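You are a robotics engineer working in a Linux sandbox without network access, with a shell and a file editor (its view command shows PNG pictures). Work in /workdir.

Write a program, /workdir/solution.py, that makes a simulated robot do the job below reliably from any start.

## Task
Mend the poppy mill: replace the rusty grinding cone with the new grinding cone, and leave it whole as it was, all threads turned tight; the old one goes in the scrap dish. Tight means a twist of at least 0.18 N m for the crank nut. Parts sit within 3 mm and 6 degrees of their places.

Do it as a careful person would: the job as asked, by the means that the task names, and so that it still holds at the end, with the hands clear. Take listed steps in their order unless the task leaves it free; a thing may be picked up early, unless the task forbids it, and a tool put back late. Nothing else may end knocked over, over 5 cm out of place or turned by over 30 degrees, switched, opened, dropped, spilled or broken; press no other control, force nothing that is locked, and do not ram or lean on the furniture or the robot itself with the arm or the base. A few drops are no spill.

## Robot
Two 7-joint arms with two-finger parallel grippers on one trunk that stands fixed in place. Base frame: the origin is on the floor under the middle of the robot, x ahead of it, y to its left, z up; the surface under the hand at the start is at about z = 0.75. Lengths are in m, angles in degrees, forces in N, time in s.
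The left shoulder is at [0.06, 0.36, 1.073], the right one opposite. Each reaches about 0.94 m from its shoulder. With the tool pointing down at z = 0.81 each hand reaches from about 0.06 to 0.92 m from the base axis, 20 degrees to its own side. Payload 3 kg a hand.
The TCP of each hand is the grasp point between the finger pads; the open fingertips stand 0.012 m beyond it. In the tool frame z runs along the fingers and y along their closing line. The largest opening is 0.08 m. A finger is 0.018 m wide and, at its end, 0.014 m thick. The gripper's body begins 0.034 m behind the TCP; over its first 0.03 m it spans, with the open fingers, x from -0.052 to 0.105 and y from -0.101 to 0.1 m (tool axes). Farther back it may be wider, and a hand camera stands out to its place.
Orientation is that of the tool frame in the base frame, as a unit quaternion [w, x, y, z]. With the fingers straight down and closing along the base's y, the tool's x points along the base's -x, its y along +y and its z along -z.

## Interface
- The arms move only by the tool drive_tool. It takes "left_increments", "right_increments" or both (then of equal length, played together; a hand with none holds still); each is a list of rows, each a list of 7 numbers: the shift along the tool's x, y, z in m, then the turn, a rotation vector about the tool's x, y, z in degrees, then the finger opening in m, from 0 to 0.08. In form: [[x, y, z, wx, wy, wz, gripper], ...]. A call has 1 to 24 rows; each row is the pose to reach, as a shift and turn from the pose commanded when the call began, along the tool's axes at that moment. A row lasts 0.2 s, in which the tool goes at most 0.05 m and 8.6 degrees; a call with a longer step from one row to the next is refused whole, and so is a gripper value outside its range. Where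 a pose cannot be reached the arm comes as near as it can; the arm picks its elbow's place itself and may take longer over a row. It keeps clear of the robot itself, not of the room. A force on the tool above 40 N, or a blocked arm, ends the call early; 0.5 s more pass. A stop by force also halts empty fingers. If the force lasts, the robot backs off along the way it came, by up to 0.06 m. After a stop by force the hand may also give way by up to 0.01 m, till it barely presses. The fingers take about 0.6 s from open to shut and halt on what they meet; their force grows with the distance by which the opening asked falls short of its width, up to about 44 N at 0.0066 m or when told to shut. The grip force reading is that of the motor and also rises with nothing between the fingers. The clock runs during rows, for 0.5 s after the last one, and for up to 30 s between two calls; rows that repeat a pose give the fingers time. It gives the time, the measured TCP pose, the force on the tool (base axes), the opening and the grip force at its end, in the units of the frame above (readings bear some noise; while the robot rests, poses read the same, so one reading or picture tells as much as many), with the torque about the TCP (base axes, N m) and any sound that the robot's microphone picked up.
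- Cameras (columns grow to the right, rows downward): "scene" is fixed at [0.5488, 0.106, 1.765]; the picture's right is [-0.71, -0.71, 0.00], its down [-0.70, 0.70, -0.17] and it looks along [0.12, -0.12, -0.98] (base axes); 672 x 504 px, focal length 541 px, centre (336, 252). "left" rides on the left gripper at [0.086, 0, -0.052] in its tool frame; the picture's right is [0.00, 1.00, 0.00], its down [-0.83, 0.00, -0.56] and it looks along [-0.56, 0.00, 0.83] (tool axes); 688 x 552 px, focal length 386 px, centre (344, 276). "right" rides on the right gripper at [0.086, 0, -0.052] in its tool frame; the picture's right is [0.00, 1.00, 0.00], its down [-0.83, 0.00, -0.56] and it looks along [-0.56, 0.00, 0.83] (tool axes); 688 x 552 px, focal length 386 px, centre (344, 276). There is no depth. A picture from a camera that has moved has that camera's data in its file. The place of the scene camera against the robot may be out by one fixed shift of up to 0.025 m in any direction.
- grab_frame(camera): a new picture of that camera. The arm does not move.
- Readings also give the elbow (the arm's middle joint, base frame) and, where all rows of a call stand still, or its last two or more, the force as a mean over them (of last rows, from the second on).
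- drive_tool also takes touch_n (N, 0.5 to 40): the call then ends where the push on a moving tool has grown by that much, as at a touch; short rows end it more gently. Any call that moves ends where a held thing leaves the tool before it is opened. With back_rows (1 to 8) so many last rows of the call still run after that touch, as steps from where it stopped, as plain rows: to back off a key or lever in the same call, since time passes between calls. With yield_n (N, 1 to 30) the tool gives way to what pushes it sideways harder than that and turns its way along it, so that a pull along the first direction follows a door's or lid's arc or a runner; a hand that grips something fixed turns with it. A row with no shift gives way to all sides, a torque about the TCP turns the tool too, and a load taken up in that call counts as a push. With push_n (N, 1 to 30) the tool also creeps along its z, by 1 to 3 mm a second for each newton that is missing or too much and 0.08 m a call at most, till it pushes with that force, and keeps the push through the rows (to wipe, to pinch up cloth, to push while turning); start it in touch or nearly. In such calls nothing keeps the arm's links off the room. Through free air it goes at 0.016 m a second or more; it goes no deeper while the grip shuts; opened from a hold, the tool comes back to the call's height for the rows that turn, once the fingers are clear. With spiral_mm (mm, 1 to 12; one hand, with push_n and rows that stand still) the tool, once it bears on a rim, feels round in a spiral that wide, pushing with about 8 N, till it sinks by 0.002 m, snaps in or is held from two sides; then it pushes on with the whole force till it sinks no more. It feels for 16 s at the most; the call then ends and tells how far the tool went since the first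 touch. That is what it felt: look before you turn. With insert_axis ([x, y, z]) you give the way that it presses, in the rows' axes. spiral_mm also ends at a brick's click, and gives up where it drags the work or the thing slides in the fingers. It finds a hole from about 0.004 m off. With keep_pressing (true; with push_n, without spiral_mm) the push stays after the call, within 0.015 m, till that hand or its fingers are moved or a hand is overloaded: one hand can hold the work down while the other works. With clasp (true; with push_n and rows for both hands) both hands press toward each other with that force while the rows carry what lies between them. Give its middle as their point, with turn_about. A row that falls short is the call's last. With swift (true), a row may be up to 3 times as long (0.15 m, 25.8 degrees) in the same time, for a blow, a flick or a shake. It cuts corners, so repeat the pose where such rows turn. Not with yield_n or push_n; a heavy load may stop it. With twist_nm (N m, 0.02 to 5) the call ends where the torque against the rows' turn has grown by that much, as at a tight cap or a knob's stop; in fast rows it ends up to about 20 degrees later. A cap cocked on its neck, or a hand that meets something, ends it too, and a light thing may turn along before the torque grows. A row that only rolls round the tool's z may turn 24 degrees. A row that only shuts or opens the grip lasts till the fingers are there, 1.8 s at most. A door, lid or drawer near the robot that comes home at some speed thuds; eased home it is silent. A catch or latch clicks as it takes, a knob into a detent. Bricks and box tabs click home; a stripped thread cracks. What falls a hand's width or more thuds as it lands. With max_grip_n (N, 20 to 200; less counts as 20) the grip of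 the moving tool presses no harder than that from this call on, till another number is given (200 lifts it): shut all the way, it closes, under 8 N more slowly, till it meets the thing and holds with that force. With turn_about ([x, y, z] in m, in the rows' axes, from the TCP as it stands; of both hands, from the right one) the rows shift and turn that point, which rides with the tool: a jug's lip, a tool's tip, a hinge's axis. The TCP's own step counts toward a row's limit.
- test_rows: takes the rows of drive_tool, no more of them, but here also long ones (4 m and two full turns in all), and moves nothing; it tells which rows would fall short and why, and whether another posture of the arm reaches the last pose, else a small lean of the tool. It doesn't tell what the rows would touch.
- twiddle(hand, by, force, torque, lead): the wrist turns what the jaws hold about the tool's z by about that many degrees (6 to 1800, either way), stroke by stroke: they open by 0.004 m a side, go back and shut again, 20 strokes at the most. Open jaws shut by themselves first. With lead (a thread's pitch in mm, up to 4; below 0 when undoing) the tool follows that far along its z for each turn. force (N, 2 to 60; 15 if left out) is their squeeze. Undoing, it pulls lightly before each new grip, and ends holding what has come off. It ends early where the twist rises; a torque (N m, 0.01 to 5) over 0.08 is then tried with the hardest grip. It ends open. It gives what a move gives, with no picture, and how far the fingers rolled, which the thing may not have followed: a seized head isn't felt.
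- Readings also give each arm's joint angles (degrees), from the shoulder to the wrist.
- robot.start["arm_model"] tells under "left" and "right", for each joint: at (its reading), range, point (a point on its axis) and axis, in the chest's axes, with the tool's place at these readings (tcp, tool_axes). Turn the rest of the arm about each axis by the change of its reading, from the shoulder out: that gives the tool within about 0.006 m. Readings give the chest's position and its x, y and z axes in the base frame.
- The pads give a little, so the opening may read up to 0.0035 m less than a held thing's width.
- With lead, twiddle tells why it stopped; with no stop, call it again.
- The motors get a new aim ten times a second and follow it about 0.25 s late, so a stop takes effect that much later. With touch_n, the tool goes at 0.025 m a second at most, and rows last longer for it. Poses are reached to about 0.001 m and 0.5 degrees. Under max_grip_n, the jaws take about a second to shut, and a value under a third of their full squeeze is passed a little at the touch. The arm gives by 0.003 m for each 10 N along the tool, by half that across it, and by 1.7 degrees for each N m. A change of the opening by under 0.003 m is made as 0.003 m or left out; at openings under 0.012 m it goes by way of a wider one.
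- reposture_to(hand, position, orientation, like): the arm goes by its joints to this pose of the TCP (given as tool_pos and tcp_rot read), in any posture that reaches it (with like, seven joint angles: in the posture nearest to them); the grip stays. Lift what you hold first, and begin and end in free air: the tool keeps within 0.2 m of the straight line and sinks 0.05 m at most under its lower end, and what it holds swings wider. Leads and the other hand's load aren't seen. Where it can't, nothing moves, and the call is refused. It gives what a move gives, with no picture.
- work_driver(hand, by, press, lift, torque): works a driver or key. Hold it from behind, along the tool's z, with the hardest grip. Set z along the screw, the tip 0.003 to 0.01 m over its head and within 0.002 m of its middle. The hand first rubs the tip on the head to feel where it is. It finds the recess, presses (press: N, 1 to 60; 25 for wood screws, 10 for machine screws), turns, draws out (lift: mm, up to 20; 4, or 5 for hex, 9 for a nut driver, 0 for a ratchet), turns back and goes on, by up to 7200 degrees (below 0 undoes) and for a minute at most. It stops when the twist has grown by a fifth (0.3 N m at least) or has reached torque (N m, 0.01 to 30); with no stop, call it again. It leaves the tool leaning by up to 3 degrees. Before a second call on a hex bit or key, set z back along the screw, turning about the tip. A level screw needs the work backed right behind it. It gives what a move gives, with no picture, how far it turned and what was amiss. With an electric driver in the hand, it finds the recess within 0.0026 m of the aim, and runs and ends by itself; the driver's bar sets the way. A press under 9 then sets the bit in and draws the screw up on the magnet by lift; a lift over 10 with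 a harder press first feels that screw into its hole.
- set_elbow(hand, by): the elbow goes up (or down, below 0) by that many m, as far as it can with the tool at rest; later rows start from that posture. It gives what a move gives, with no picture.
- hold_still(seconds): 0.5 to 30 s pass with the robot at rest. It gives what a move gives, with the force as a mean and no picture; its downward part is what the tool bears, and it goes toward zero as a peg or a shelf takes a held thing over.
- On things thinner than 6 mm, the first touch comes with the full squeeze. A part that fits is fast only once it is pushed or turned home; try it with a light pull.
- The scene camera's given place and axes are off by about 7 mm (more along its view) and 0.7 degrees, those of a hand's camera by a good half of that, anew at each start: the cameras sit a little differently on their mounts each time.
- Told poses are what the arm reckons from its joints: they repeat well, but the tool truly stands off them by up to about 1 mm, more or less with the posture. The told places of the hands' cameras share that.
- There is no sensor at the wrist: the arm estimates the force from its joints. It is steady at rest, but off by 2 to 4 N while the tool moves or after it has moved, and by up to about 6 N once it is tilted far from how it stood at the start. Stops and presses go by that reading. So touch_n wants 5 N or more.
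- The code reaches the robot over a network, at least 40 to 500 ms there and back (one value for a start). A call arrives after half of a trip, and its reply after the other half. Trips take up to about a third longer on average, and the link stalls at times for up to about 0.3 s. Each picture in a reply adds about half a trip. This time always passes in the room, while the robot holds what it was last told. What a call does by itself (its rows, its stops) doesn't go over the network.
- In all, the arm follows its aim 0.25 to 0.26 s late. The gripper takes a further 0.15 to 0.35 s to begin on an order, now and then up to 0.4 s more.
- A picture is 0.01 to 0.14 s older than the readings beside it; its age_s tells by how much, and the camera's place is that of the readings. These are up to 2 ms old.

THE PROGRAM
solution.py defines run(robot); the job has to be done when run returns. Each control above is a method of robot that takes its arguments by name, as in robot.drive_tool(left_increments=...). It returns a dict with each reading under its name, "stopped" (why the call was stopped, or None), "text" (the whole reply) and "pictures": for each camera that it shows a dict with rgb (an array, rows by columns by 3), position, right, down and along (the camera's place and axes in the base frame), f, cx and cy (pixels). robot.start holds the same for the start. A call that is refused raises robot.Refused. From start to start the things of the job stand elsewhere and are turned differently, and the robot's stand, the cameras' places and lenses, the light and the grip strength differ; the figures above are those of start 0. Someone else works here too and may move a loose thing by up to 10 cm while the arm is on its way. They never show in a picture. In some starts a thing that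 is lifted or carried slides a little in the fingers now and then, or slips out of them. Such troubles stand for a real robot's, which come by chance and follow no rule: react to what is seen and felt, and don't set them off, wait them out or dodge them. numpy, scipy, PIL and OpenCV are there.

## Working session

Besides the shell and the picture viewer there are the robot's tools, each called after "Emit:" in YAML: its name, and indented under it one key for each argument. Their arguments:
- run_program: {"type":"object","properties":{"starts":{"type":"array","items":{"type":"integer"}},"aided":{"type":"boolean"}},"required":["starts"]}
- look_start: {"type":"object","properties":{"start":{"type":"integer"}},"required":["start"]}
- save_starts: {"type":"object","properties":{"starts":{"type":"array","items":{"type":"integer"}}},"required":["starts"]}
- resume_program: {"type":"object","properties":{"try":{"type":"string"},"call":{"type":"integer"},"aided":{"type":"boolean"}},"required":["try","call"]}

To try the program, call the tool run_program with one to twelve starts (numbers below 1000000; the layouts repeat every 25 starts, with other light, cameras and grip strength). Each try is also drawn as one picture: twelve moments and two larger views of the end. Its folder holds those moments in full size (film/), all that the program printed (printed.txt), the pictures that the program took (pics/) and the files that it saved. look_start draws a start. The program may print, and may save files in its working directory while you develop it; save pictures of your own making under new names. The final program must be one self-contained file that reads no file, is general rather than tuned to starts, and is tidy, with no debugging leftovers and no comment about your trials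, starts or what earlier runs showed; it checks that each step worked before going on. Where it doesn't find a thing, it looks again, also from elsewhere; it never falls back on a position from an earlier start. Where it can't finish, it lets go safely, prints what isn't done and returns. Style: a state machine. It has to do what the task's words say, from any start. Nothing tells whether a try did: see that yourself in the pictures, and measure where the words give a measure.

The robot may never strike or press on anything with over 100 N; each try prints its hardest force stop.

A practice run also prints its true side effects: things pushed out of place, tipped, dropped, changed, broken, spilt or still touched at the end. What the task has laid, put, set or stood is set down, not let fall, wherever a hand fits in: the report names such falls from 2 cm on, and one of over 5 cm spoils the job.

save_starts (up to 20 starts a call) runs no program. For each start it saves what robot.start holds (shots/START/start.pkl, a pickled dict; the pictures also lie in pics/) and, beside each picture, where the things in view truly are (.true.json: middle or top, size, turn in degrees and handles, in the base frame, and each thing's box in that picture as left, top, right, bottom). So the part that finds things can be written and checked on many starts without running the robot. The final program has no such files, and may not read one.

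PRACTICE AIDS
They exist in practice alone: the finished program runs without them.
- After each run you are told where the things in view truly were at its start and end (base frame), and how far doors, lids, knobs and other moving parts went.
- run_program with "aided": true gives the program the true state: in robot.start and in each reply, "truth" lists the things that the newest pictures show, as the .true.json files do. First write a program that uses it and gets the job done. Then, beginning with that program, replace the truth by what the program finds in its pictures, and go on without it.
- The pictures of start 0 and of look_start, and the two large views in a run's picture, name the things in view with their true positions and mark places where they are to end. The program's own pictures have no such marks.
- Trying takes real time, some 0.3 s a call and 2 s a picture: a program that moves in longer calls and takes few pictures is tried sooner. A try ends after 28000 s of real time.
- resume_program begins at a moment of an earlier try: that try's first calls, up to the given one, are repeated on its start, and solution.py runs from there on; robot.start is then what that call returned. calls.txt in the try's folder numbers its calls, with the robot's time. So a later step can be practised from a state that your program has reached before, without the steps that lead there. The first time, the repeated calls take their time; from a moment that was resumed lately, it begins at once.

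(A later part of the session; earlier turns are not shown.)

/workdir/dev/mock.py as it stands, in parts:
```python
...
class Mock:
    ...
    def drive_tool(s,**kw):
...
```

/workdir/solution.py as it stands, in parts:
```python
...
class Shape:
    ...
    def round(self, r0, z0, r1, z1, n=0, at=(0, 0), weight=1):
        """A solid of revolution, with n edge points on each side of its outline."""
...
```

Emit:
run_program:
  starts: [234,235,236,237,238,239,240,241,242,243,244,245]

```text
start 234: the program ran to its end; ended at 679 s after 185 calls; force stops 0; side effects: none; picture: runs/034_start234/film.png
truly, at the start (base frame, m): grinding cone middle [0.727, -0.151, 0.784], turned 21.0 degrees; bearing bridge middle [0.765, 0.02, 0.871], turned -90.0 degrees; mill crank middle [0.765, -0.021, 0.897], turned -90.0 degrees; crank nut middle [0.765, 0.02, 0.898], turned -90.0 degrees; rusty grinding cone middle [0.765, 0.02, 0.844], turned -90.0 degrees; dish top [0.71, 0.225, 0.766], turned -90.0 degrees; scrap dish middle [0.71, 0.225, 0.771], turned -90.0 degrees; poppy mill middle [0.765, 0.02, 0.832], turned -90.0 degrees
truly, at the end (base frame, m): grinding cone middle [0.765, 0.02, 0.844], turned 41.0 degrees; bearing bridge middle [0.764, 0.02, 0.871], turned -90.0 degrees; mill crank middle [0.765, -0.021, 0.897], turned -90.0 degrees; crank nut middle [0.765, 0.02, 0.898], turned -121.0 degrees; rusty grinding cone middle [0.71, 0.225, 0.788], turned -90.0 degrees; dish top [0.71, 0.225, 0.766], turned -90.0 degrees
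The mill is mended and the rusty cone lies in the scrap dish.

start 235: the program ran to its end; ended at 664 s after 170 calls; force stops 0; side effects: none; picture: runs/034_start235/film.png
truly, at the start (base frame, m): grinding cone middle [0.656, -0.138, 0.784], turned -47.0 degrees; bearing bridge middle [0.765, 0.02, 0.871], turned -90.0 degrees; mill crank middle [0.765, -0.022, 0.897], turned -90.0 degrees; crank nut middle [0.765, 0.02, 0.898], turned -90.0 degrees; rusty grinding cone middle [0.765, 0.02, 0.844], turned -90.0 degrees; dish top [0.71, 0.225, 0.766], turned -90.0 degrees; scrap dish middle [0.71, 0.225, 0.771], turned -90.0 degrees; poppy mill middle [0.765, 0.02, 0.832], turned -90.0 degrees
truly, at the end (base frame, m): grinding cone middle [0.766, 0.02, 0.844], turned -36.0 degrees; bearing bridge middle [0.765, 0.02, 0.871], turned -90.0 degrees; mill crank middle [0.765, -0.021, 0.897], turned -90.0 degrees; crank nut middle [0.765, 0.02, 0.898], turned -120.0 degrees; rusty grinding cone middle [0.708, 0.224, 0.788], turned -90.0 degrees; dish top [0.71, 0.225, 0.766], turned -90.0 degrees
The mill is mended and the rusty cone lies in the scrap dish.

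start 236: the program ran to its end; ended at 594 s after 169 calls; force stops 0; side effects: none; picture: runs/034_start236/film.png
truly, at the start (base frame, m): grinding cone middle [0.651, -0.26, 0.784], turned -70.0 degrees; bearing bridge middle [0.765, -0.08, 0.871], turned -90.0 degrees; mill crank middle [0.765, -0.122, 0.897], turned -90.0 degrees; crank nut middle [0.765, -0.08, 0.898], turned -90.0 degrees; rusty grinding cone middle [0.765, -0.08, 0.844], turned -90.0 degrees; dish top [0.71, 0.125, 0.766], turned -90.0 degrees; scrap dish middle [0.71, 0.125, 0.771], turned -90.0 degrees; poppy mill middle [0.765, -0.08, 0.832], turned -90.0 degrees
truly, at the end (base frame, m): grinding cone middle [0.765, -0.08, 0.844], turned -61.0 degrees; bearing bridge middle [0.765, -0.081, 0.871], turned -90.0 degrees; mill crank middle [0.765, -0.122, 0.897], turned -90.0 degrees; crank nut middle [0.765, -0.08, 0.898], turned 64.0 degrees; rusty grinding cone middle [0.7, 0.117, 0.788], turned -90.0 degrees; dish top [0.71, 0.125, 0.766], turned -90.0 degrees
The mill is mended and the rusty cone lies in the scrap dish.

start 237: the program ran to its end; ended at 687 s after 189 calls; force stops 0; side effects: none; picture: runs/034_start237/film.png
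truly, at the start (base frame, m): grinding cone middle [0.701, -0.225, 0.784], turned 165.0 degrees; bearing bridge middle [0.765, -0.08, 0.871], turned -90.0 degrees; mill crank middle [0.765, -0.122, 0.897], turned -90.0 degrees; crank nut middle [0.765, -0.08, 0.898], turned -90.0 degrees; rusty grinding cone middle [0.765, -0.08, 0.844], turned -90.0 degrees; dish top [0.71, 0.125, 0.766], turned -90.0 degrees; scrap dish middle [0.71, 0.125, 0.771], turned -90.0 degrees; poppy mill middle [0.765, -0.08, 0.832], turned -90.0 degrees
truly, at the end (base frame, m): grinding cone middle [0.765, -0.08, 0.844], turned 175.0 degrees; bearing bridge middle [0.764, -0.08, 0.871], turned -90.0 degrees; mill crank middle [0.764, -0.122, 0.897], turned -91.0 degrees; crank nut middle [0.765, -0.08, 0.898], turned 61.0 degrees; rusty grinding cone middle [0.7, 0.118, 0.788], turned -90.0 degrees; dish top [0.71, 0.125, 0.766], turned -90.0 degrees
The crank has turned away from its place.
The mill is mended and the rusty cone lies in the scrap dish.

start 238: the program ran to its end; ended at 693 s after 194 calls; force stops 0; side effects: none; picture: runs/034_start238/film.png
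truly, at the start (base frame, m): grinding cone middle [0.663, -0.225, 0.784], turned 113.0 degrees; bearing bridge middle [0.765, -0.08, 0.871], turned -90.0 degrees; mill crank middle [0.765, -0.122, 0.897], turned -90.0 degrees; crank nut middle [0.765, -0.08, 0.898], turned -90.0 degrees; rusty grinding cone middle [0.765, -0.08, 0.844], turned -90.0 degrees; dish top [0.71, 0.125, 0.766], turned -90.0 degrees; scrap dish middle [0.71, 0.125, 0.771], turned -90.0 degrees; poppy mill middle [0.765, -0.08, 0.832], turned -90.0 degrees; mill work board middle [0.795, -0.08, 0.756], turned -90.0 degrees
truly, at the end (base frame, m): grinding cone middle [0.765, -0.08, 0.844], turned 123.0 degrees; bearing bridge middle [0.766, -0.08, 0.871], turned -90.0 degrees; mill crank middle [0.767, -0.122, 0.897], turned -88.0 degrees; crank nut middle [0.765, -0.08, 0.898], turned 68.0 degrees; rusty grinding cone middle [0.7, 0.116, 0.788], turned -85.0 degrees; dish top [0.71, 0.125, 0.766], turned -90.0 degrees
The rusty grinding cone slipped out of the fingers.
The mill is mended and the rusty cone lies in the scrap dish.

start 239: the program ran to its end; ended at 660 s after 187 calls; force stops 0; side effects: none; picture: runs/034_start239/film.png
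truly, at the start (base frame, m): grinding cone middle [0.698, -0.209, 0.784], turned -14.0 degrees; bearing bridge middle [0.765, 0.02, 0.871], turned -90.0 degrees; mill crank middle [0.765, -0.021, 0.897], turned -90.0 degrees; crank nut middle [0.765, 0.02, 0.898], turned -90.0 degrees; rusty grinding cone middle [0.765, 0.02, 0.844], turned -90.0 degrees; dish top [0.71, 0.225, 0.766], turned -90.0 degrees; scrap dish middle [0.71, 0.225, 0.771], turned -90.0 degrees; poppy mill middle [0.765, 0.02, 0.832], turned -90.0 degrees
truly, at the end (base frame, m): grinding cone middle [0.765, 0.02, 0.844], turned -23.0 degrees; bearing bridge middle [0.765, 0.02, 0.871], turned -90.0 degrees; mill crank middle [0.766, -0.021, 0.897], turned -88.0 degrees; crank nut middle [0.765, 0.02, 0.898], turned -119.0 degrees; rusty grinding cone middle [0.71, 0.226, 0.788], turned -90.0 degrees; dish top [0.71, 0.225, 0.766], turned -90.0 degrees
The mill is mended and the rusty cone lies in the scrap dish.

start 240: the program ran to its end; ended at 595 s after 170 calls; force stops 0; side effects: none; picture: runs/034_start240/film.png
truly, at the start (base frame, m): grinding cone middle [0.636, -0.253, 0.784], turned 110.0 degrees; bearing bridge middle [0.765, -0.03, 0.871], turned -90.0 degrees; mill crank middle [0.765, -0.071, 0.897], turned -90.0 degrees; crank nut middle [0.765, -0.03, 0.898], turned -90.0 degrees; rusty grinding cone middle [0.765, -0.03, 0.844], turned -90.0 degrees; dish top [0.71, 0.175, 0.766], turned -90.0 degrees; scrap dish middle [0.71, 0.175, 0.771], turned -90.0 degrees
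truly, at the end (base frame, m): grinding cone middle [0.765, -0.03, 0.844], turned 119.0 degrees; bearing bridge middle [0.764, -0.03, 0.871], turned -90.0 degrees; mill crank middle [0.765, -0.071, 0.897], turned -90.0 degrees; crank nut middle [0.765, -0.03, 0.898], turned 66.0 degrees; rusty grinding cone middle [0.698, 0.163, 0.788], turned -92.0 degrees; dish top [0.71, 0.175, 0.766], turned -90.0 degrees
The mill is mended and the rusty cone lies in the scrap dish.

start 241: the program ran to its end; ended at 618 s after 179 calls; force stops 0; side effects: none; picture: runs/034_start241/film.png
truly, at the start (base frame, m): grinding cone middle [0.731, -0.237, 0.784], turned 61.0 degrees; bearing bridge middle [0.765, -0.03, 0.871], turned -90.0 degrees; mill crank middle [0.765, -0.072, 0.897], turned -90.0 degrees; crank nut middle [0.765, -0.03, 0.898], turned -90.0 degrees; rusty grinding cone middle [0.765, -0.03, 0.844], turned -90.0 degrees; dish top [0.71, 0.175, 0.766], turned -90.0 degrees; scrap dish middle [0.71, 0.175, 0.771], turned -90.0 degrees; poppy mill middle [0.765, -0.03, 0.832], turned -90.0 degrees
truly, at the end (base frame, m): grinding cone middle [0.765, -0.03, 0.844], turned 63.0 degrees; bearing bridge middle [0.765, -0.029, 0.871], turned -90.0 degrees; mill crank middle [0.764, -0.071, 0.897], turned -91.0 degrees; crank nut middle [0.765, -0.03, 0.898], turned 62.0 degrees; rusty grinding cone middle [0.697, 0.163, 0.788], turned -94.0 degrees; dish top [0.71, 0.175, 0.766], turned -90.0 degrees
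The bearing bridge isn't where it was expected.
The mill is mended and the rusty cone lies in the scrap dish.

start 242: the program ran to its end; ended at 743 s after 210 calls; force stops 0; side effects: none; picture: runs/034_start242/film.png
truly, at the start (base frame, m): grinding cone middle [0.665, -0.222, 0.784], turned 175.0 degrees; bearing bridge middle [0.765, -0.08, 0.871], turned -90.0 degrees; mill crank middle [0.765, -0.121, 0.897], turned -90.0 degrees; crank nut middle [0.765, -0.08, 0.898], turned -90.0 degrees; rusty grinding cone middle [0.765, -0.08, 0.844], turned -90.0 degrees; dish top [0.71, 0.125, 0.766], turned -90.0 degrees; scrap dish middle [0.71, 0.125, 0.771], turned -90.0 degrees; poppy mill middle [0.765, -0.08, 0.832], turned -90.0 degrees
truly, at the end (base frame, m): grinding cone middle [0.766, -0.08, 0.844], turned -175.0 degrees; bearing bridge middle [0.764, -0.08, 0.871], turned -90.0 degrees; mill crank middle [0.765, -0.122, 0.897], turned -90.0 degrees; crank nut middle [0.765, -0.08, 0.898], turned 66.0 degrees; rusty grinding cone middle [0.698, 0.118, 0.788], turned -90.0 degrees; dish top [0.71, 0.125, 0.766], turned -90.0 degrees
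The bearing bridge slipped out of the fingers.
The crank slipped out of the fingers.
The mill is mended and the rusty cone lies in the scrap dish.

start 243: the program ran to its end; ended at 673 s after 181 calls; force stops 0; side effects: none; picture: runs/034_start243/film.png
truly, at the start (base frame, m): grinding cone middle [0.615, -0.159, 0.779], turned -23.0 degrees; bearing bridge middle [0.765, 0.02, 0.871], turned -90.0 degrees; mill crank middle [0.765, -0.022, 0.897], turned -90.0 degrees; crank nut middle [0.765, 0.02, 0.898], turned -90.0 degrees; rusty grinding cone middle [0.765, 0.02, 0.844], turned -90.0 degrees; dish top [0.71, 0.225, 0.766], turned -90.0 degrees; scrap dish middle [0.71, 0.225, 0.771], turned -90.0 degrees; poppy mill middle [0.765, 0.02, 0.832], turned -90.0 degrees
truly, at the end (base frame, m): grinding cone middle [0.766, 0.02, 0.844], turned 1.0 degrees; bearing bridge middle [0.766, 0.02, 0.871], turned -90.0 degrees; mill crank middle [0.765, -0.021, 0.897], turned -90.0 degrees; crank nut middle [0.765, 0.02, 0.898], turned -119.0 degrees; rusty grinding cone middle [0.711, 0.226, 0.788], turned -90.0 degrees; dish top [0.71, 0.225, 0.766], turned -90.0 degrees
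The new grinding cone isn't where it was expected.
The mill is mended and the rusty cone lies in the scrap dish.

start 244: the program ran to its end; ended at 693 s after 187 calls; force stops 0; side effects: none; picture: runs/034_start244/film.png
truly, at the start (base frame, m): grinding cone middle [0.68, -0.203, 0.784], turned 67.0 degrees; bearing bridge middle [0.765, 0.07, 0.871], turned -90.0 degrees; mill crank middle [0.765, 0.028, 0.897], turned -90.0 degrees; crank nut middle [0.765, 0.07, 0.898], turned -90.0 degrees; rusty grinding cone middle [0.765, 0.07, 0.844], turned -90.0 degrees; dish top [0.71, 0.275, 0.766], turned -90.0 degrees; scrap dish middle [0.71, 0.275, 0.771], turned -90.0 degrees; poppy mill middle [0.765, 0.07, 0.832], turned -90.0 degrees
truly, at the end (base frame, m): grinding cone middle [0.766, 0.07, 0.844], turned 67.0 degrees; bearing bridge middle [0.765, 0.07, 0.871], turned -90.0 degrees; mill crank middle [0.765, 0.028, 0.897], turned -90.0 degrees; crank nut middle [0.765, 0.07, 0.898], turned -116.0 degrees; rusty grinding cone middle [0.709, 0.275, 0.788], turned -90.0 degrees; dish top [0.71, 0.275, 0.766], turned -90.0 degrees
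The mill is mended and the rusty cone lies in the scrap dish.

start 245: the program ran to its end; ended at 620 s after 165 calls; force stops 0; side effects: none; picture: runs/034_start245/film.png
truly, at the start (base frame, m): grinding cone middle [0.647, 0.032, 0.784], turned 177.0 degrees; bearing bridge middle [0.765, 0.07, 0.871], turned -90.0 degrees; mill crank middle [0.765, 0.028, 0.897], turned -90.0 degrees; crank nut middle [0.765, 0.07, 0.898], turned -90.0 degrees; rusty grinding cone middle [0.765, 0.07, 0.844], turned -90.0 degrees; dish top [0.71, 0.275, 0.766], turned -90.0 degrees; scrap dish middle [0.71, 0.275, 0.771], turned -90.0 degrees; poppy mill middle [0.765, 0.07, 0.832], turned -90.0 degrees
truly, at the end (base frame, m): grinding cone middle [0.765, 0.07, 0.844], turned -177.0 degrees; bearing bridge middle [0.764, 0.07, 0.871], turned -90.0 degrees; mill crank middle [0.764, 0.028, 0.897], turned -90.0 degrees; crank nut middle [0.765, 0.07, 0.898], turned -121.0 degrees; rusty grinding cone middle [0.709, 0.274, 0.788], turned -90.0 degrees; dish top [0.71, 0.275, 0.766], turned -90.0 degrees
The mill is mended and the rusty cone lies in the scrap dish.
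```

View /workdir/runs/034_start242/film.png

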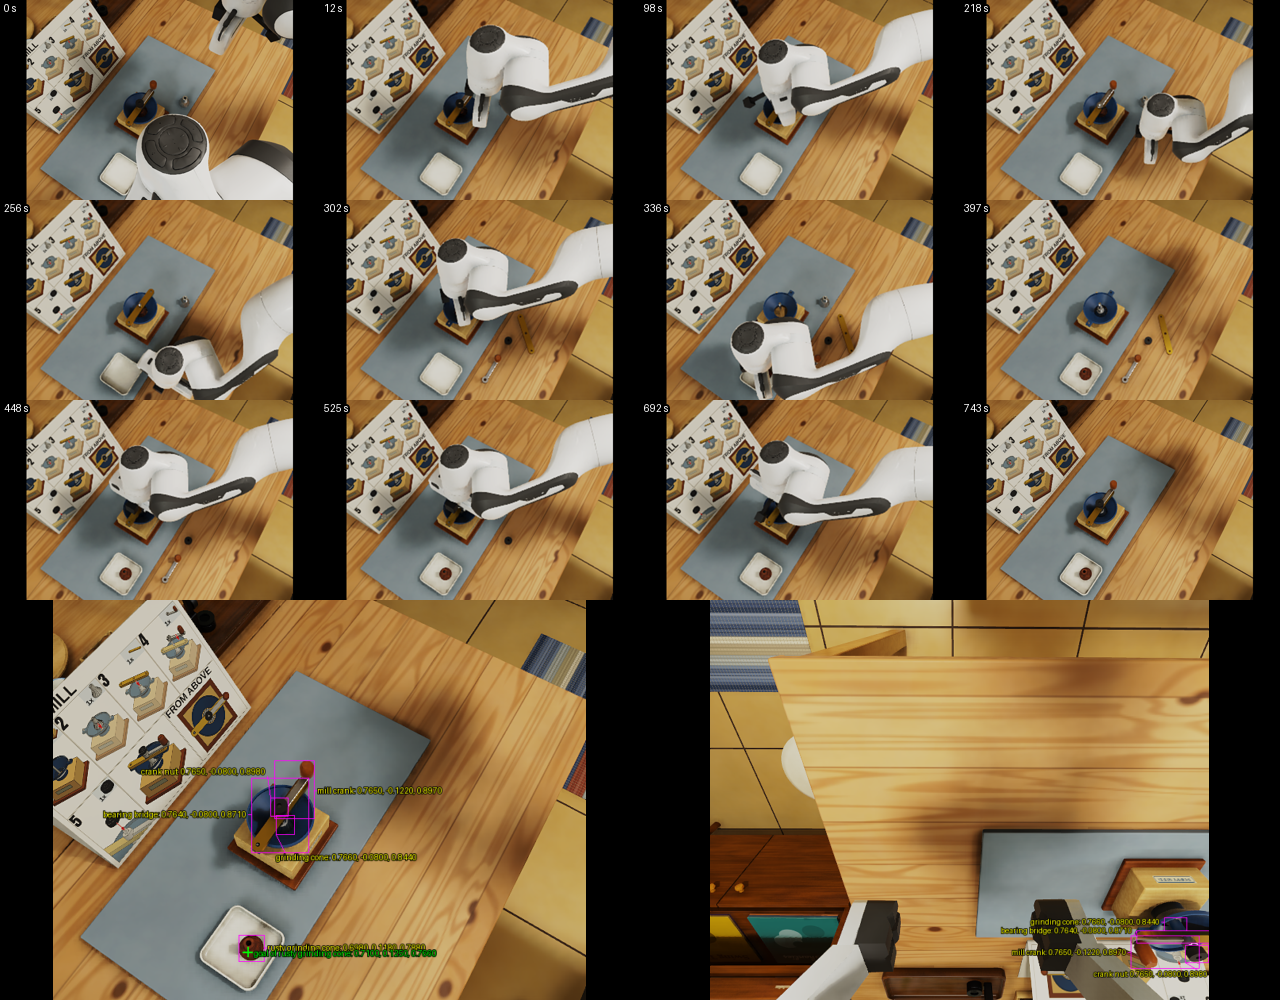

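```bash
cd /workdir; cat dev/t33.py; ls runs/034_start242; cat runs/034_start242/printed.txt; grep -n -i twiddle runs/034_start242/calls.txt | cut -c1-400; grep -n -i twiddle runs/034_start234/calls.txt | cut -c1-400
```

```text
import glob,re
rows=[]
for f in sorted(glob.glob('/workdir/runs/'+__import__('sys').argv[1]+'_*/log.txt')):
    L=open(f).read().split('\n'); st=''; on=None; seq=[]
    for l in L:
        if 'STATE' in l: st=l.split('STATE')[1].split()[0]
        m=re.search(r'recognise_on_spindle crank nut .* true \[([^\]]*)\] y([-0-9.]+)',l)
        if m:
            z=float(m.group(1).split()[2]); y=float(m.group(2))
            if st=='fit': on=y; seq=[]
            elif st in('screw','straighten') and on is not None: seq.append(f"{st[:3]} z{z:.0f} y{y:.0f} d{(y-on)%360:.0f}")
        if ' TW ' in l and st=='screw': seq.append(re.search(r'rolled: ([-0-9]+)',l).group(1)+('T' if 'rose' in l else ''))
    print(f.split('/')[-2].replace('_start',':'),on,' '.join(seq))
calls.txt
film
film.png
pics
printed.txt
solution.py
The bearing bridge slipped out of the fingers.
The crank slipped out of the fingers.
The mill is mended and the rusty cone lies in the scrap dish.
14:14 98.4 s twiddle
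15:15 174.3 s twiddle
16:16 206.2 s twiddle
201:201 629.1 s twiddle
202:202 692.3 s twiddle
203:203 730.6 s twiddle
14:14 98.8 s twiddle
15:15 162.4 s twiddle
16:16 223.1 s twiddle
176:176 561.9 s twiddle
177:177 627.7 s twiddle
178:178 666.4 s twiddle
```

```bash
cd /workdir; cat dev/src/70_job.py
```

```text
# ---------------------------------------------------------------- the job

BOARD_TOP = 0.762
NUT_OPENING, NUT_GRIP = 0.040, 0.014
THREAD_START = 8 * MM
TIGHTEN_TO = 0.28
MOST_STATES, MOST_MISHAPS, MOST_REPEATS, MOST_SEARCHES = 300, 20, 7, 70


class Job:
    """The state machine: each state is a method that returns the next one, or None at the end."""

    def __init__(self, robot):
        self.robot, self.bench = robot, Bench()
        self.arms = [Arm(robot, side) for side in ("left", "right")]
        self.arm = self.worker = self.arms[0]
        self.scene = self.scene_camera = None
        self.part = self.delivery = self.wanted = None
        self.threaded = self.tight = True
        self.scrapped = self.toppled = self.mill_in_doubt = False
        self.clearance = CLEARANCE
        self.mishaps, self.searches = collections.Counter(), 0

    def run(self):
        state = self.survey
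        try:
            for _ in range(MOST_STATES):
                try:
                    state = state()
                except Slipped:
                    state = self.after_slip
                except (Blocked, self.robot.Refused):
                    state = self.back_off
                if state is None:
                    return print("The mill is mended and the rusty cone lies in the scrap dish.")
            raise Stuck("It takes too many tries.")
        except Exception as reason:
            self.give_up(reason)

    # ---- moving and looking

    def mishap(self, what):
        print(what)
        self.mishaps[what] += 1
        if self.mishaps[what] > MOST_REPEATS or sum(self.mishaps.values()) > MOST_MISHAPS:
            raise Stuck(what)

    def retire(self, arm):
        if span(arm.aim.p, arm.rest.p) > 0.01:
            arm.rise_to(BOARD_TOP + 0.22)
            arm.go(arm.rest, 0.048)
            if abs(arm.joints[2]) > 20:
                arm.unwind()

    def use(self, arm):
        for other in self.arms:
            if other is not arm or abs(arm.joints[2]) > 50:
                self.retire(other)
        self.arm = arm
        return arm

    def arms_by_choice(self):
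        return sorted(self.arms, key=lambda arm: arm is not self.worker)

    def nearest_arm(self, place):
        return min(self.arms, key=lambda arm: span(arm.shoulder, place))

    def travel(self, goal, opening=None, settle=1):
        """Up, across and down to a pose, no higher than the things on the way need."""
        arm = self.arm
        z = self.bench.travel_height(arm, goal, opening or arm.opening)
        arm.rise_to(z)
        if z > goal.p[2] + MM:
            arm.go(arm.within_reach(goal.at_height(z)))
        arm.go(goal, opening=opening, settle=settle)

    def overview(self):
        """A picture of the scene with the arms out of the way."""
        for arm in self.arms:
            if arm.aside is arm.rest or span(arm.aim.p, arm.aside.p) > 0.01:
                self.retire(arm)
        for arm in self.arms:
            if span(arm.aim.p, arm.aside.p) > 0.01:
                arm.go(arm.aside, 0.048, settle=1)
        picture = self.robot.grab_frame(camera="scene")["pictures"]["scene"]
        return View(picture, self.scene_camera or told_camera(picture))

    def look_at(self, place, height, yaw=0):
        """A picture of a place from that height over it, with the hand turned by yaw from straight out."""
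        arm = self.arm
        tool = pointing_down(place + UP * height, arm.bearing(place) + yaw)
        self.travel(arm.within_reach(tool.nudged(vec(0.15 * height, 0, 0, 0, 0, 0))), 0.05)
        return arm.look()

    def look_round(self, place):
        """Pictures of a place from several sides; on the mill from all four."""
        on_mill = span(place, self.bench.mill.p) < 0.02
        height = 0.14 if span(place, self.bench.mill.p) > 0.2 or on_mill else 0.19
        able = [arm for arm in self.arms_by_choice() if arm.reaches(pointing_down(place + UP * height, arm.bearing(place)))]
        arm = self.use(able[0] if able else self.nearest_arm(place))
        return [self.look_at(place, height, arm.sense * yaw) for yaw in ((0, 90, -90, -180) if on_mill else (0, 75, -75))]

    def confirm(self, part, radius=0.0, view=None, trusting=False):
        """Looks whether the part lies where it is thought to; if not, it counts as lost, unless that place is trusted."""
        bench, views = self.bench, [view or self.arm.look()]
        if bench.on_spindle(part):
            self.check_mill(views[0])
            quality, pose = recognise_on_spindle(bench, part, views)
        else:
            quality, pose = recognise(bench, part, views, part.pose, radius)
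        if quality > (CERTAIN if trusting else SURE):
            part.pose = pose
        elif not trusting:
            part.lose()
            self.mishap(f"The {part.name} isn't where it was expected.")
        return part.pose is not None

    def check_mill(self, view):
        """The mill as the picture shows it, or None; if it has been pushed aside, that is noted."""
        arm, bench = self.arm, self.bench
        held = [(arm.part.shape, arm.pose @ arm.hold)] if arm.part else []
        mill, quality = follow_mill(view, bench.mill, held + bench.loose())
        if quality < SURE:
            return None
        if span(mill.p, bench.mill.p) > 0.7 * MM:
            bench.move_mill(mill)
        return mill

    def check_hold(self):
        """Takes a picture and finds how the held part now sits in the fingers."""
        arm = self.arm
        view = arm.look()
        quality, hold = measure_hold(view, arm.part, arm.handle, arm.hold)
        if quality > SURE:
            arm.hold = hold
        return view

    # ---- states: getting to know the bench

    def survey(self):
        for _ in range(2):
            self.scene = self.overview()
            self.bench.mill, quality = find_mill(self.scene, BOARD_TOP)
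            if quality > SURE:
                return self.measure
        for arm in self.arms:
            self.use(arm).go(pointing_down(vec(0.6, 0.1 * arm.sense, 1.1), 0), settle=1)
            self.bench.mill, quality = find_mill(arm.look(), BOARD_TOP)
            if quality > SURE:
                return self.measure
        raise Stuck("The mill is nowhere to be seen.")

    def measure(self):
        """Measures the mill from close by, and by it the cameras."""
        bench = self.bench
        self.use(self.nearest_arm(bench.mill.p))
        view = self.look_at(bench.mill.p - vec(0.05, 0, 0), 0.25)
        mill, quality = fit_mill(view, bench.mill.at_height(BOARD_TOP), 0.04)
        if quality < SURE:
            self.mishap("The mill doesn't show where it was expected.")
            return self.survey
        bench.mill = mill
        for part in bench.parts[:4]:
            part.pose = bench.home(part)
        arm = self.worker = self.use(self.nearest_arm(mill.p))
        views = []
        for yaw in (80, 0, -80):
            self.travel(pointing_down(mill.p + UP * 0.19, arm.bearing(mill.p) + yaw), NUT_OPENING)
            views.append(arm.look())
        arm.eye, mill = measure_mill(views, views[0].tool.inverse() @ views[0].camera, mill)
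        bench.move_mill(mill)
        seen, quality = fit_mill(self.scene, mill, 0.04)
        if quality > SURE:
            self.scene.camera = self.scene_camera = calibrate_scene(self.scene, seen, mill)
        return self.take_stock

    def take_stock(self):
        """Finds the board, the dish and the new cone; with the hand's camera if the scene camera doesn't show the mill."""
        bench = self.bench
        view = self.scene if self.scene_camera else self.look_at(bench.mill.p - vec(0.1, 0, 0), 0.36)
        bench.board = find_board(view, bench.mill)
        dish, quality = find_dish(view, bench.mill)
        bench.dish = dish if quality > CERTAIN else None
        bench.new.pose = find_new_cone(bench, view)
        bench.first_seen = [(MILL, bench.mill)] + bench.loose()
        return self.choose

    # ---- state: what comes next

    def choose(self):
        bench = self.bench
        if self.mill_in_doubt:
            return self.seek_mill
        for part in bench.parts:
            if part.pose is None:
                self.part = part
                return self.search
        if bench.dish is None:
            return self.seek_dish
        order = [bench.new, bench.bridge, bench.crank, bench.nut]
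        if self.wanted:
            self.part, self.delivery, in_the_way = self.wanted, self.park, []
        elif not (self.scrapped and bench.in_dish(bench.rusty)):
            self.part, self.delivery = bench.rusty, self.scrap
            in_the_way = [part for part in order if not bench.clear_of_dish(part)]
            in_the_way += [part for part in order[1:] if not (bench.clear_of_mill(part) or bench.clear_of_mill(bench.rusty))]
        else:
            order = list(itertools.dropwhile(bench.at_home, order))
            if order == [bench.nut] and bench.on_spindle(bench.nut) or not order and not self.tight:
                return self.screw
            if not order:
                return self.inspect
            if order[0] is bench.crank and bench.seated(bench.crank) and self.threaded:
                return self.straighten
            self.part, self.delivery = order[0], self.fit
            in_the_way = [part for part in order[1:] if not bench.clear_of_mill(part)]
        if in_the_way:
            self.part, self.delivery = max(in_the_way, key=lambda part: part.pose(part.middle)[2]), self.park
        if self.threaded and bench.on_spindle(self.part):
            self.part, self.delivery = bench.nut, self.park
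            return self.unscrew
        return self.pick

    # ---- states: the nut and the crank on the spindle

    def surround_nut(self):
        """Brings the open fingers round the nut on the spindle."""
        arm, bench = self.use(self.worker), self.bench
        self.part = bench.nut
        place = bench.mill.at_height(bench.nut.pose.p[2] + NUT_GRIP).p
        yaw = (arm.aim @ FLIP).yaw if span(arm.aim.p, place) < 0.02 else arm.bearing(place)
        self.travel(pointing_down(place + UP * 0.03, yaw), NUT_OPENING, 0)
        if arm.feel(-UP * 0.03, 10) > 2 * MM:
            raise Blocked
        return arm

    def turn_nut(self, degrees, torque):
        tight = self.arm.twiddle(degrees, torque)
        self.bench.nut.pose = self.bench.mill.at_height(self.arm.pose.p[2] - NUT_GRIP)
        return tight

    def leave_nut(self):
        """Draws back from the nut and looks how it and the crank sit."""
        arm, bench = self.arm, self.bench
        arm.grip(NUT_OPENING)
        arm.go(backed(arm.aim, HOVER), settle=1)
        view = arm.look()
        return self.confirm(bench.nut, view=view) and self.confirm(bench.crank, view=view)

    def unscrew(self):
        arm, nut = self.surround_nut(), self.bench.nut
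        self.tight = False
        for _ in range(6):
            self.turn_nut(-1800, 1.0)
            if arm.opening == 0 and abs(arm.gap - nut.handles[0].width) < 3.5 * MM:
                self.threaded = self.toppled = False
                arm.take(nut, nut.handles[0])
                arm.grip(0.0)
                return self.lift
        raise Blocked

    def screw(self):
        bench, nut = self.bench, self.bench.nut
        self.surround_nut()
        self.threaded, tight = True, False
        for _ in range(6):
            turns = (nut.pose.p[2] - bench.home(nut).p[2]) / THREAD_PITCH + 1.5
            if not tight and turns > 0.5:
                tight = self.turn_nut(min(1800, round(360 * turns)), TIGHTEN_TO)
        self.tight = tight
        if self.leave_nut() and not (tight and bench.seated(nut)):
            self.tight = False
            self.mishap("The crank nut hasn't come tight.")
            return self.choose if bench.seated(nut) else self.unscrew_again
        return self.choose

    def unscrew_again(self):
        self.delivery = self.fit
        return self.unscrew

    def straighten(self):
        """Eases the nut and leads the crank by its knob back to its place."""
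        bench, crank = self.bench, self.bench.crank
        self.mishap("The crank has turned away from its place.")
        if self.tight:
            self.surround_nut()
            self.tight = False
            self.turn_nut(-120, 1.0)
            if not self.leave_nut():
                return self.choose
        plan = bench.leading(self.arms_by_choice())
        if plan is None:
            self.delivery = self.park
            return self.unscrew
        self.part, arm, tools = crank, self.use(plan[0]), plan[1]
        self.travel(tools[0].raised(0.03), NUT_OPENING, 0)
        if arm.feel(-UP * 0.03, 10) > 2 * MM:
            raise Blocked
        arm.grip(crank.handles[1].width + MM)
        arm.follow(tools[1:] + tools[-1:], touch_n=12)
        arm.grip(NUT_OPENING)
        arm.go(arm.within_reach(backed(arm.aim, HOVER)), settle=1)
        crank.pose = bench.home(crank)
        return self.choose

    # ---- states: taking a part

    def pick(self):
        bench, part = self.bench, self.part
        for looks in range(5):
            plan = bench.plan_grasp(part, self.arms_by_choice(), self.clearance)
            if plan is None:
                return self.make_room
            arm, handle, tool, opening = plan
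            hover = backed(tool, HOVER)
            if looks and arm is self.arm and alike(hover, arm.aim, 0.012, 18):
                break
            self.use(arm)
            self.travel(hover, opening)
            if not self.confirm(part, 0.015, trusting=part.searched):
                return self.choose
        arm.go(backed(tool, HOVER - 0.01), opening=opening)
        if arm.feel(tool.p - arm.aim.p, 10) > 2 * MM:
            part.spurned.append((arm, tool))
            raise Blocked
        arm.grip(0.0)
        if abs(arm.gap - handle.width) > 3.5 * MM:
            part.spurned.append((arm, tool))
            part.missed += [part.pose] * (arm.gap < 3 * MM)
            arm.grip(opening)
            raise Blocked
        self.toppled = part.pose.tilt > 6 and not bench.on_spindle(part)
        self.wanted, self.clearance = None if part is self.wanted else self.wanted, CLEARANCE
        self.scrapped &= part is not bench.rusty
        arm.take(part, handle)
        return self.lift

    def make_room(self):
        """Takes away what keeps the hands from a part; failing that, dares a closer fit, and then looks again."""
        bench, part = self.bench, self.part
        near = [other for other in bench.parts if other is not part and span(other.pose.p, part.pose(part.middle)) < 0.16
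                and not (bench.on_spindle(other) and (self.threaded or other.shape is CONE))]
        for other in sorted(near, key=lambda other: (not bench.on_spindle(other), -other.pose(other.middle)[2])):
            if gap_between(part.shape, part.pose, [(other.shape, other.pose)]) < 0.038 or bench.on_spindle(other):
                if bench.plan_grasp(other, self.arms):
                    self.mishap(f"The {other.name} is in the way.")
                    self.wanted, self.part, self.delivery = self.wanted or part, other, self.park
                    return self.pick
        if self.clearance > -3 * MM:
            self.clearance -= 2.5 * MM
            return self.pick
        for _ in range(3):
            self.mishap(f"No hand gets at the {part.name}.")
        self.clearance, part.spurned = CLEARANCE, []
        part.lose()
        return self.choose

    def lift(self):
        """Draws the held part off the spindle, or up from where it lay."""
        arm, mill = self.arm, self.bench.mill
        held = arm.aim @ arm.hold
        rest = mill.p[2] + SPINDLE_TIP + 0.012 - held.p[2]
        if span(held.p, mill.p) > 5 * MM or rest < 5 * MM:
            arm.go(arm.within_reach(arm.aim.raised(0.02)), 0.01)
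        elif arm.feel(UP * rest, 20) > 2 * MM:
            raise Blocked
        self.check_hold()
        return self.park if self.toppled and arm.part is self.bench.nut else self.delivery

    # ---- states: putting a part

    def approach(self, plan):
        """Carries the part to just over where plan() puts the tool, minding slides on the way."""
        for looks in range(4):
            tool = plan()
            if tool is None or looks and alike(tool.at_height(self.arm.aim.p[2]), self.arm.aim, 0.012, 18):
                break
            self.travel(tool.raised(0.025))
            view = self.check_hold()
            if self.delivery == self.scrap and not self.check_dish(view):
                return None
        return tool

    def lower(self, tool):
        """Sets the held part down with the tool at about that pose, and draws back."""
        arm, part = self.arm, self.arm.part
        arm.go(tool.raised(0.008), 0.012)
        if arm.feel(-UP * 0.012, 6, 1.2 * MM) > 0.008:
            arm.feel(tool.raised(-0.004).p - arm.aim.p, 10, 1.2 * MM)
        pose = tool @ arm.hold
        part.pose = Pose(pose.p, about_z(pose.yaw)).at_height(self.bench.ground(pose.p))
        self.scrapped |= self.delivery == self.scrap
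        arm.let_go(0.016)
        arm.go(backed(arm.aim, HOVER), 0.02, settle=1)
        if self.toppled or pose.tilt > 18:
            self.mishap(f"The {part.name} didn't stand upright, and needs a second look.")
            part.pose = pose
            part.lose()
        else:
            self.confirm(part, 0.012)
        return self.choose

    def park(self):
        self.delivery = self.park
        tool = self.approach(lambda: self.bench.parking(self.arm, self.worker, self.scene))
        if tool is None:
            raise Stuck(f"There is no room for the {self.part.name}.")
        return self.lower(tool)

    def check_dish(self, view):
        arm, bench = self.arm, self.bench
        others = [(MILL, bench.mill), (arm.part.shape, arm.pose @ arm.hold)]
        dish, quality = fit_dish(view, Pose(bench.dish.p), 0.045, others)
        bench.dish = dish if quality > SURE else None
        return bench.dish is not None

    def scrap(self):
        tool = self.approach(lambda: self.bench.scrapping(self.arm))
        if tool is None:
            self.mishap("The rusty cone can't go into the scrap dish as things stand.")
            return self.park
        return self.lower(tool)

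    def fit(self):
        """Lowers the held part over the spindle onto its seat."""
        arm, bench, part = self.arm, self.bench, self.arm.part
        seat = part.seat + THREAD_START * (part is bench.nut)
        for _ in range(3):
            for looks in range(4):
                tool = bench.fitting(arm)
                if tool is None:
                    return self.park
                if looks and alike(tool, arm.pose, 3 * MM, 3):
                    break
                self.travel(tool) if span(tool.p, arm.aim.p) > 0.02 else arm.go(tool, 0.01, settle=1)
                view = self.check_hold()
            on_mill, mill = bench.mill.inverse() @ tool, self.check_mill(view)
            if mill is None:
                self.mishap("The mill doesn't show where it was expected.")
                self.mill_in_doubt = True
                break
            tool = mill @ on_mill
            arm.place_exactly(tool)
            depth = (tool @ arm.hold).p[2] - mill.p[2] - seat
            if self.sink(tool.p[2] - min(depth, bench.sinking(arm, tool, depth + 1.5 * MM))):
                part.pose = bench.mill.raised(seat)
                arm.let_go(0.010)
                arm.go(arm.aim.raised(HOVER), 0.02, settle=1)
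                if self.confirm(part) and part is not bench.nut and not bench.at_home(part):
                    self.mishap(f"The {part.name} doesn't sit right.")
                return self.choose
            self.mishap(f"The {part.name} met something on its way to its seat.")
            arm.go(arm.aim.at_height(tool.p[2]), 0.01)
        return self.park

    def sink(self, bottom):
        """Lowers the tool to that height, feeling round wherever its part bears; tells whether it got there."""
        arm, axis = self.arm, self.bench.mill.p
        twists = [0.8, -1.6, 2.4, -3.2] * (arm.part is self.bench.bridge)
        enough = bottom + (2 if arm.part is self.bench.nut else 4) * MM
        while True:
            arm.go(arm.aim.at_height(bottom - 0.5 * MM), 3 * MM, touch_n=6)
            bearing = arm.pose.p[2]
            if bearing > enough:
                arm.spiral()
            if arm.pose.p[2] < enough:
                return True
            if arm.pose.p[2] > bearing - 1.5 * MM:
                if not twists or bearing > bottom + 0.012:
                    return False
                arm.go(Pose(axis + UP * 2 * MM, about_z(twists.pop(0))) @ arm.aim.shifted(-axis), settle=1)

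    # ---- states: mishaps

    def after_slip(self):
        arm, part = self.arm, self.arm.part
        part.last_seen = arm.pose @ arm.hold
        arm.part = None
        arm.grip(arm.gap + 0.012)
        self.mishap(f"The {part.name} slipped out of the fingers.")
        return self.choose

    def back_off(self):
        arm, part = self.arm, self.part
        self.mishap("A move was stopped short.")
        if arm.part:
            return self.lift
        if arm.opening < 0.01:
            arm.grip(min(arm.gap + 0.012, 0.08))
        arm.go(arm.within_reach(backed(arm.aim, HOVER)), 0.01)
        if not self.bench.first_seen:
            return self.survey
        if part:
            part.lose()
        return self.choose

    def search(self):
        """Looks for a lost part from close by, at the likeliest places first."""
        bench, part = self.bench, self.part
        changes = Changes(self.scene, self.overview())
        if follow_mill(changes.view, bench.mill, bench.loose())[1] < SURE:
            self.seek_mill()
        quality, pose = 0.0, None
        for tries, (place, radius) in enumerate(likely_places(bench, part, changes)[:MOST_SEARCHES - self.searches]):
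            self.searches += 1
            quality, pose = max((quality, pose), self.search_at(place, radius, changes), key=lambda fit: fit[0])
            if quality > max(SURE, CERTAIN - 0.05 * tries):
                part.pose, part.searched = part.as_before(pose, part.last_seen), True
                return self.choose
        raise Stuck(f"The {part.name} is nowhere to be seen.")

    def search_at(self, place, radius, changes):
        bench, part = self.bench, self.part
        on_mill = span(place, bench.mill.p) < 0.02
        place = vec(place[0], place[1], bench.ground(place) + 0.09 * on_mill)
        views = self.look_round(place)
        fits = []
        if on_mill:
            fits.append(recognise_on_spindle(bench, part, views))
        for askew in (False, True):
            if max([0] + [quality for quality, _ in fits]) < CERTAIN + 0.12 * on_mill:
                for quality, pose in spot(bench, part, views, place, radius, askew):
                    quality -= 0.3 * max(0.0, 0.8 - changes.share(part.shape, pose, bench.first_seen))
                    fits.append((quality - 0.1 * sum(span(pose.p, other.p) < 0.01 for other in part.missed), pose))
        return max(fits, key=lambda fit: fit[0])

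    def seek_mill(self):
        bench, before, scene = self.bench, self.bench.mill, self.overview()
        self.mill_in_doubt = False
        guess = hunt(scene, MILL, [before.turned(yaw) for yaw in ticks(30, 3)], 0.12, 1, 1.5)[0][1]
        if support([scene], MILL, guess, bench.loose()) > SURE:
            bench.move_mill(guess)
        views = self.look_round(bench.mill.p + UP * 0.09)
        mill = refine(views, MILL, follow_mill(views[0], bench.mill, bench.loose())[0], spread(2, 0.3, 0, 2), bench.loose())
        bench.move_mill(mill if support(views, MILL, mill, bench.loose()) > CERTAIN else before)
        return self.choose

    def seek_dish(self):
        bench = self.bench
        dish, quality = find_dish(self.overview(), bench.mill)
        for side in (1, -1):
            if quality < CERTAIN:
                place = bench.mill.p + vec(-0.05, 0.2 * side, 0)
                self.use(self.nearest_arm(place))
                dish, quality = max((dish, quality), find_dish(self.look_at(place, 0.26), bench.mill), key=lambda fit: fit[1])
        if quality < SURE:
            raise Stuck("The scrap dish is nowhere to be seen.")
        bench.dish = dish
        return self.choose

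    # ---- states: the end

    def inspect(self):
        """Looks the mill and the dish over once more, and takes the hands away."""
        bench = self.bench
        self.use(self.worker)
        view = self.look_at(bench.mill.p + UP * 0.11, 0.11)
        if not all(self.confirm(part, view=view) and bench.at_home(part) for part in (bench.bridge, bench.crank, bench.nut)):
            self.mishap("The mill isn't whole yet.")
            return self.choose
        scene = self.overview()
        shown = fit_dish(scene, Pose(bench.dish.p), 0.01)[1] > SURE and has_colour(bench.rusty, [scene], bench.rusty.pose, ())
        if not (shown or bench.rusty.searched):
            self.mishap("The rusty cone doesn't show in the scrap dish.")
            bench.dish = None
            bench.rusty.lose()
            return self.choose
        return None

    def unload(self):
        """Opens the hand, once what it still holds rests on something."""
        arm = self.arm
        if arm.part:
            arm.feel(UP * (self.bench.table - arm.aim.p[2]))
        arm.part = None
        arm.grip(min(arm.gap + 0.012, 0.08))

    def give_up(self, reason):
        """Sets down what is held, takes the hands away and tells what isn't done."""
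        bench = self.bench
        self.mishaps.clear()
        for step in [self.park] * bool(self.arm.part) + [self.unload, self.overview]:
            try:
                step()
            except Slipped:
                self.arm.part = None
            except Exception:
                continue
        undone = [f"the {part.name} isn't in its place" for part in (bench.new, bench.bridge, bench.crank, bench.nut)
                  if not bench.at_home(part)]
        undone += ["the crank nut isn't tight"] * (not self.tight)
        undone += ["the rusty cone isn't in the scrap dish"] * (not self.scrapped)
        print(f"Stopped: {reason} Not done: {', '.join(undone) or 'the last check'}.")


def run(robot):
    Job(robot).run()
```

```bash
cd /workdir; cp solution.py dev/final_034.py; md5sum solution.py; grep -n -A22 "def twiddle" solution.py; sed -n 8,18p runs/034_start234/calls.txt; sed -n 172,186p runs/034_start234/calls.txt; for s in 236 237 243; do echo $s; grep twiddle runs/034_start$s/calls.txt; done
cat > dev/torque_probe.py <<'EOF'
import numpy as np
from scipy.spatial.transform import Rotation


def run(robot):
    s = robot.start
    side = min(("left", "right"), key=lambda k: s[k + "_tool_pos"][2])
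    print(side, s[side + "_tool_pos"], s[side + "_finger_gap"])
    print(s["text"][:700])

    def yaw(r):
        w, x, y, z = r[side + "_tcp_rot"]
        m = Rotation.from_quat([x, y, z, w]).as_matrix()
        return np.degrees(np.arctan2(m[1, 0], m[0, 0]))

    def drive(rows, **k):
        return robot.drive_tool(**{side + "_increments": rows}, **k)

    def mean_torque(n=4):
        return np.mean([robot.hold_still(seconds=0.5)[side + "_wrist_torque"][2] for _ in range(n)])

    print("open", round(mean_torque(), 3))
    r = drive([[0, 0, 0, 0, 0, 0, 0.0]] * 5, max_grip_n=200)
    y0 = yaw(r)
    print("shut", round(mean_torque(), 3), r[side + "_finger_gap"], r[side + "_grasp_force"])
    for i in range(16):
        step = 0.6 if i < 8 else 3.0
        r = drive([[0, 0, 0, 0, 0, -step, 0.0]] * 2)
        print(f"undo {(yaw(r) - y0 + 180) % 360 - 180:6.2f} deg  Tz {r[side + '_wrist_torque'][2]:6.3f} rest {mean_torque(2):6.3f}")
    drive([[0, 0, 0, 0, 0, 0, 0.04]] * 4)
    print("open", round(mean_torque(), 3))
EOF
cp dev/torque_probe.py solution.py
```

```text
f47b070f39a5d7d0c055321687e296e5  solution.py
805:    def twiddle(self, degrees, torque):
806-        """Turns a nut along its thread, clockwise as seen from above; tells whether the twist rose to that torque."""
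807-        lead = float(np.sign(degrees)) * THREAD_PITCH / MM
808-        reply = self.robot.twiddle(hand=self.side, by=degrees, force=25, torque=torque, lead=lead)
809-        self.read(reply)
810-        self.aim, self.opening = self.pose, 0.0 if reply[self.side + "_grasp_force"] > 5 else self.gap
811-        return "rose to the torque" in reply["text"]
812-
813-
814-# ---------------------------------------------------------------- the parts and where the hands fit in
815-
816-SPINDLE_TIP = 0.140
817-BOARD_THICKNESS = 0.012
818-KNOB = vec(82, 0, 32) * MM
819-HOVER = 0.045
820-CLEARANCE = 1.2 * MM
821-STRAIGHT = 12
822-MOST_LEAN = 52
823-SIDEWAYS = vec(0, 1, 0)
824-
825-
826-class Handle:
827-    """Where the fingers can close on a part, given in mm: spots that lie midway between the pads.
8 19.6 s drive_tool
9 19.9 s grab_frame
10 23.2 s drive_tool
11 23.5 s grab_frame
12 26.7 s drive_tool
13 29.1 s drive_tool
14 98.8 s twiddle
15 162.4 s twiddle
16 223.1 s twiddle
17 224.2 s drive_tool
18 225.6 s drive_tool
172 491.1 s drive_tool
173 491.4 s grab_frame
174 493.2 s drive_tool
175 495.6 s drive_tool
176 561.9 s twiddle
177 627.7 s twiddle
178 666.4 s twiddle
179 667.4 s drive_tool
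180 668.8 s drive_tool
181 669.1 s grab_frame
182 673.8 s drive_tool
183 674.0 s grab_frame
184 678.6 s drive_tool
185 678.9 s grab_frame
236
14 93.4 s twiddle
15 156.8 s twiddle
16 203.4 s twiddle
160 482.2 s twiddle
161 546.8 s twiddle
162 584.9 s twiddle
237
14 94.5 s twiddle
15 156.7 s twiddle
16 202.4 s twiddle
160 505.1 s twiddle
161 568.0 s twiddle
162 613.8 s twiddle
168 631.5 s twiddle
182 677.7 s twiddle
243
14 94.5 s twiddle
15 157.3 s twiddle
16 218.3 s twiddle
172 560.4 s twiddle
173 623.4 s twiddle
174 661.0 s twiddle
```

Emit:
resume_program:
  try: "034_start234"
  call: 178

```text
start 234: the program ran to its end; ended at 747 s after 62 calls; force stops 0; side effects: none; picture: runs/035_start234/film.png
truly, at the start (base frame, m): grinding cone middle [0.727, -0.151, 0.784], turned 21.0 degrees; bearing bridge middle [0.765, 0.02, 0.871], turned -90.0 degrees; mill crank middle [0.765, -0.021, 0.897], turned -90.0 degrees; crank nut middle [0.765, 0.02, 0.898], turned -90.0 degrees; rusty grinding cone middle [0.765, 0.02, 0.844], turned -90.0 degrees; dish top [0.71, 0.225, 0.766], turned -90.0 degrees; scrap dish middle [0.71, 0.225, 0.771], turned -90.0 degrees; poppy mill middle [0.765, 0.02, 0.832], turned -90.0 degrees
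truly, at the end (base frame, m): grinding cone middle [0.765, 0.02, 0.844], turned 41.0 degrees; bearing bridge middle [0.764, 0.02, 0.871], turned -90.0 degrees; mill crank middle [0.765, -0.022, 0.897], turned -90.0 degrees; crank nut middle [0.765, 0.02, 0.898], turned -92.0 degrees; rusty grinding cone middle [0.71, 0.225, 0.788], turned -90.0 degrees; dish top [0.71, 0.225, 0.766], turned -90.0 degrees; poppy mill middle [0.765, 0.02, 0.832], turned -90.0 degrees; mill work board middle [0.795, 0.02, 0.756], turned -90.0 degrees; scrap dish middle [0.71, 0.225, 0.771], turned -90.0 degrees; mill leaflet middle [1.085, 0.02, 0.883], turned -90.0 degrees
left [0.7639, 0.0193, 0.9062] 0.0396
clock: 666.4
left_tool_pos: [0.7639, 0.0193, 0.9062]
left_tcp_rot: [0.002, 0.95, 0.311, 0.004]
left_contact_force: [1.3, 0.6, 0.5]
left_mean force: [1.38, 0.74, 0.38]
left_wrist_torque: [0.15, 0.35, -0.19]
left_finger_gap: 0.0396
left_grasp_force: 0.2
left_joint angles: [14.9, 56.9, 19.6, 57.3, -17.8, 68.0, -111.1]
left_elbow: [0.35, 0.254, 1.181]
right_tool_pos: [0.4004, -0.4599, 1.0795]
right_tcp_rot: [0.0, 0.001, 1.0, -0.002]
right_contact_force: [0.2, 1.4, 0.6]
right_mean force: [0.19, 1.53, 0.58]
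right_wrist_torque: [-0.24, -0.06, -0.04]
right_finger_gap: 0.0343
right_grasp_force: 0.1
right_joint angles: [-6.6, -35.7, -8.8, 150.9, -5.9, 64.5, -11.1]
right_elbow: [-0.0589, -0.3592, 1.377
open -0.195
shut -0.165 0.0252 43.9
undo   0.11 deg  Tz -0.410 rest -0.335
undo   0.94 deg  Tz -0.540 rest -0.375
undo   1.45 deg  Tz -0.400 rest -0.300
undo   1.81 deg  Tz -0.310 rest -0.360
undo   2.79 deg  Tz -0.410 rest -0.275
undo   3.37 deg  Tz -0.340 rest -0.320
undo   3.73 deg  Tz -0.330 rest -0.325
undo   4.24 deg  Tz -0.340 rest -0.285
undo   7.80 deg  Tz -0.430 rest -0.310
undo  10.52 deg  Tz -0.350 rest -0.205
undo  13.54 deg  Tz -0.270 rest -0.280
undo  16.88 deg  Tz -0.160 rest -0.215
undo  19.70 deg  Tz -0.170 rest -0.105
undo  22.82 deg  Tz -0.100 rest -0.015
undo  26.01 deg  Tz  0.050 rest  0.005
undo  28.84 deg  Tz  0.040 rest  0.015
open -0.048
```

```bash
cd /workdir
cat > dev/torque_probe.py <<'EOF'
import numpy as np


def run(robot):
    s = robot.start
    side = min(("left", "right"), key=lambda k: s[k + "_tool_pos"][2])

    def drive(rows, **k):
        return robot.drive_tool(**{side + "_increments": rows}, **k)

    def mean_torque(n=10):
        return np.mean([robot.hold_still(seconds=0.5)[side + "_wrist_torque"][2] for _ in range(n)])

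    drive([[0, 0, 0, 0, 0, -3, 0.04]] * 2)
    for i in range(4):
        before = mean_torque()
        drive([[0, 0, 0, 0, 0, 0, 0.0]] * 5, max_grip_n=200)
        drive([[0, 0, 0, 0, 0, -0.6, 0.0], [0, 0, 0, 0, 0, -1.2, 0.0], [0, 0, 0, 0, 0, -1.2, 0.0]])
        loaded = mean_torque()
        drive([[0, 0, 0, 0, 0, 0, 0.04]] * 4)
        after = mean_torque()
        print(f"{side} open {before:.3f} loaded {loaded:.3f} open {after:.3f}  twist {(before + after) / 2 - loaded:.3f}")
EOF
cp dev/torque_probe.py solution.py
```

```text
(no output)
```

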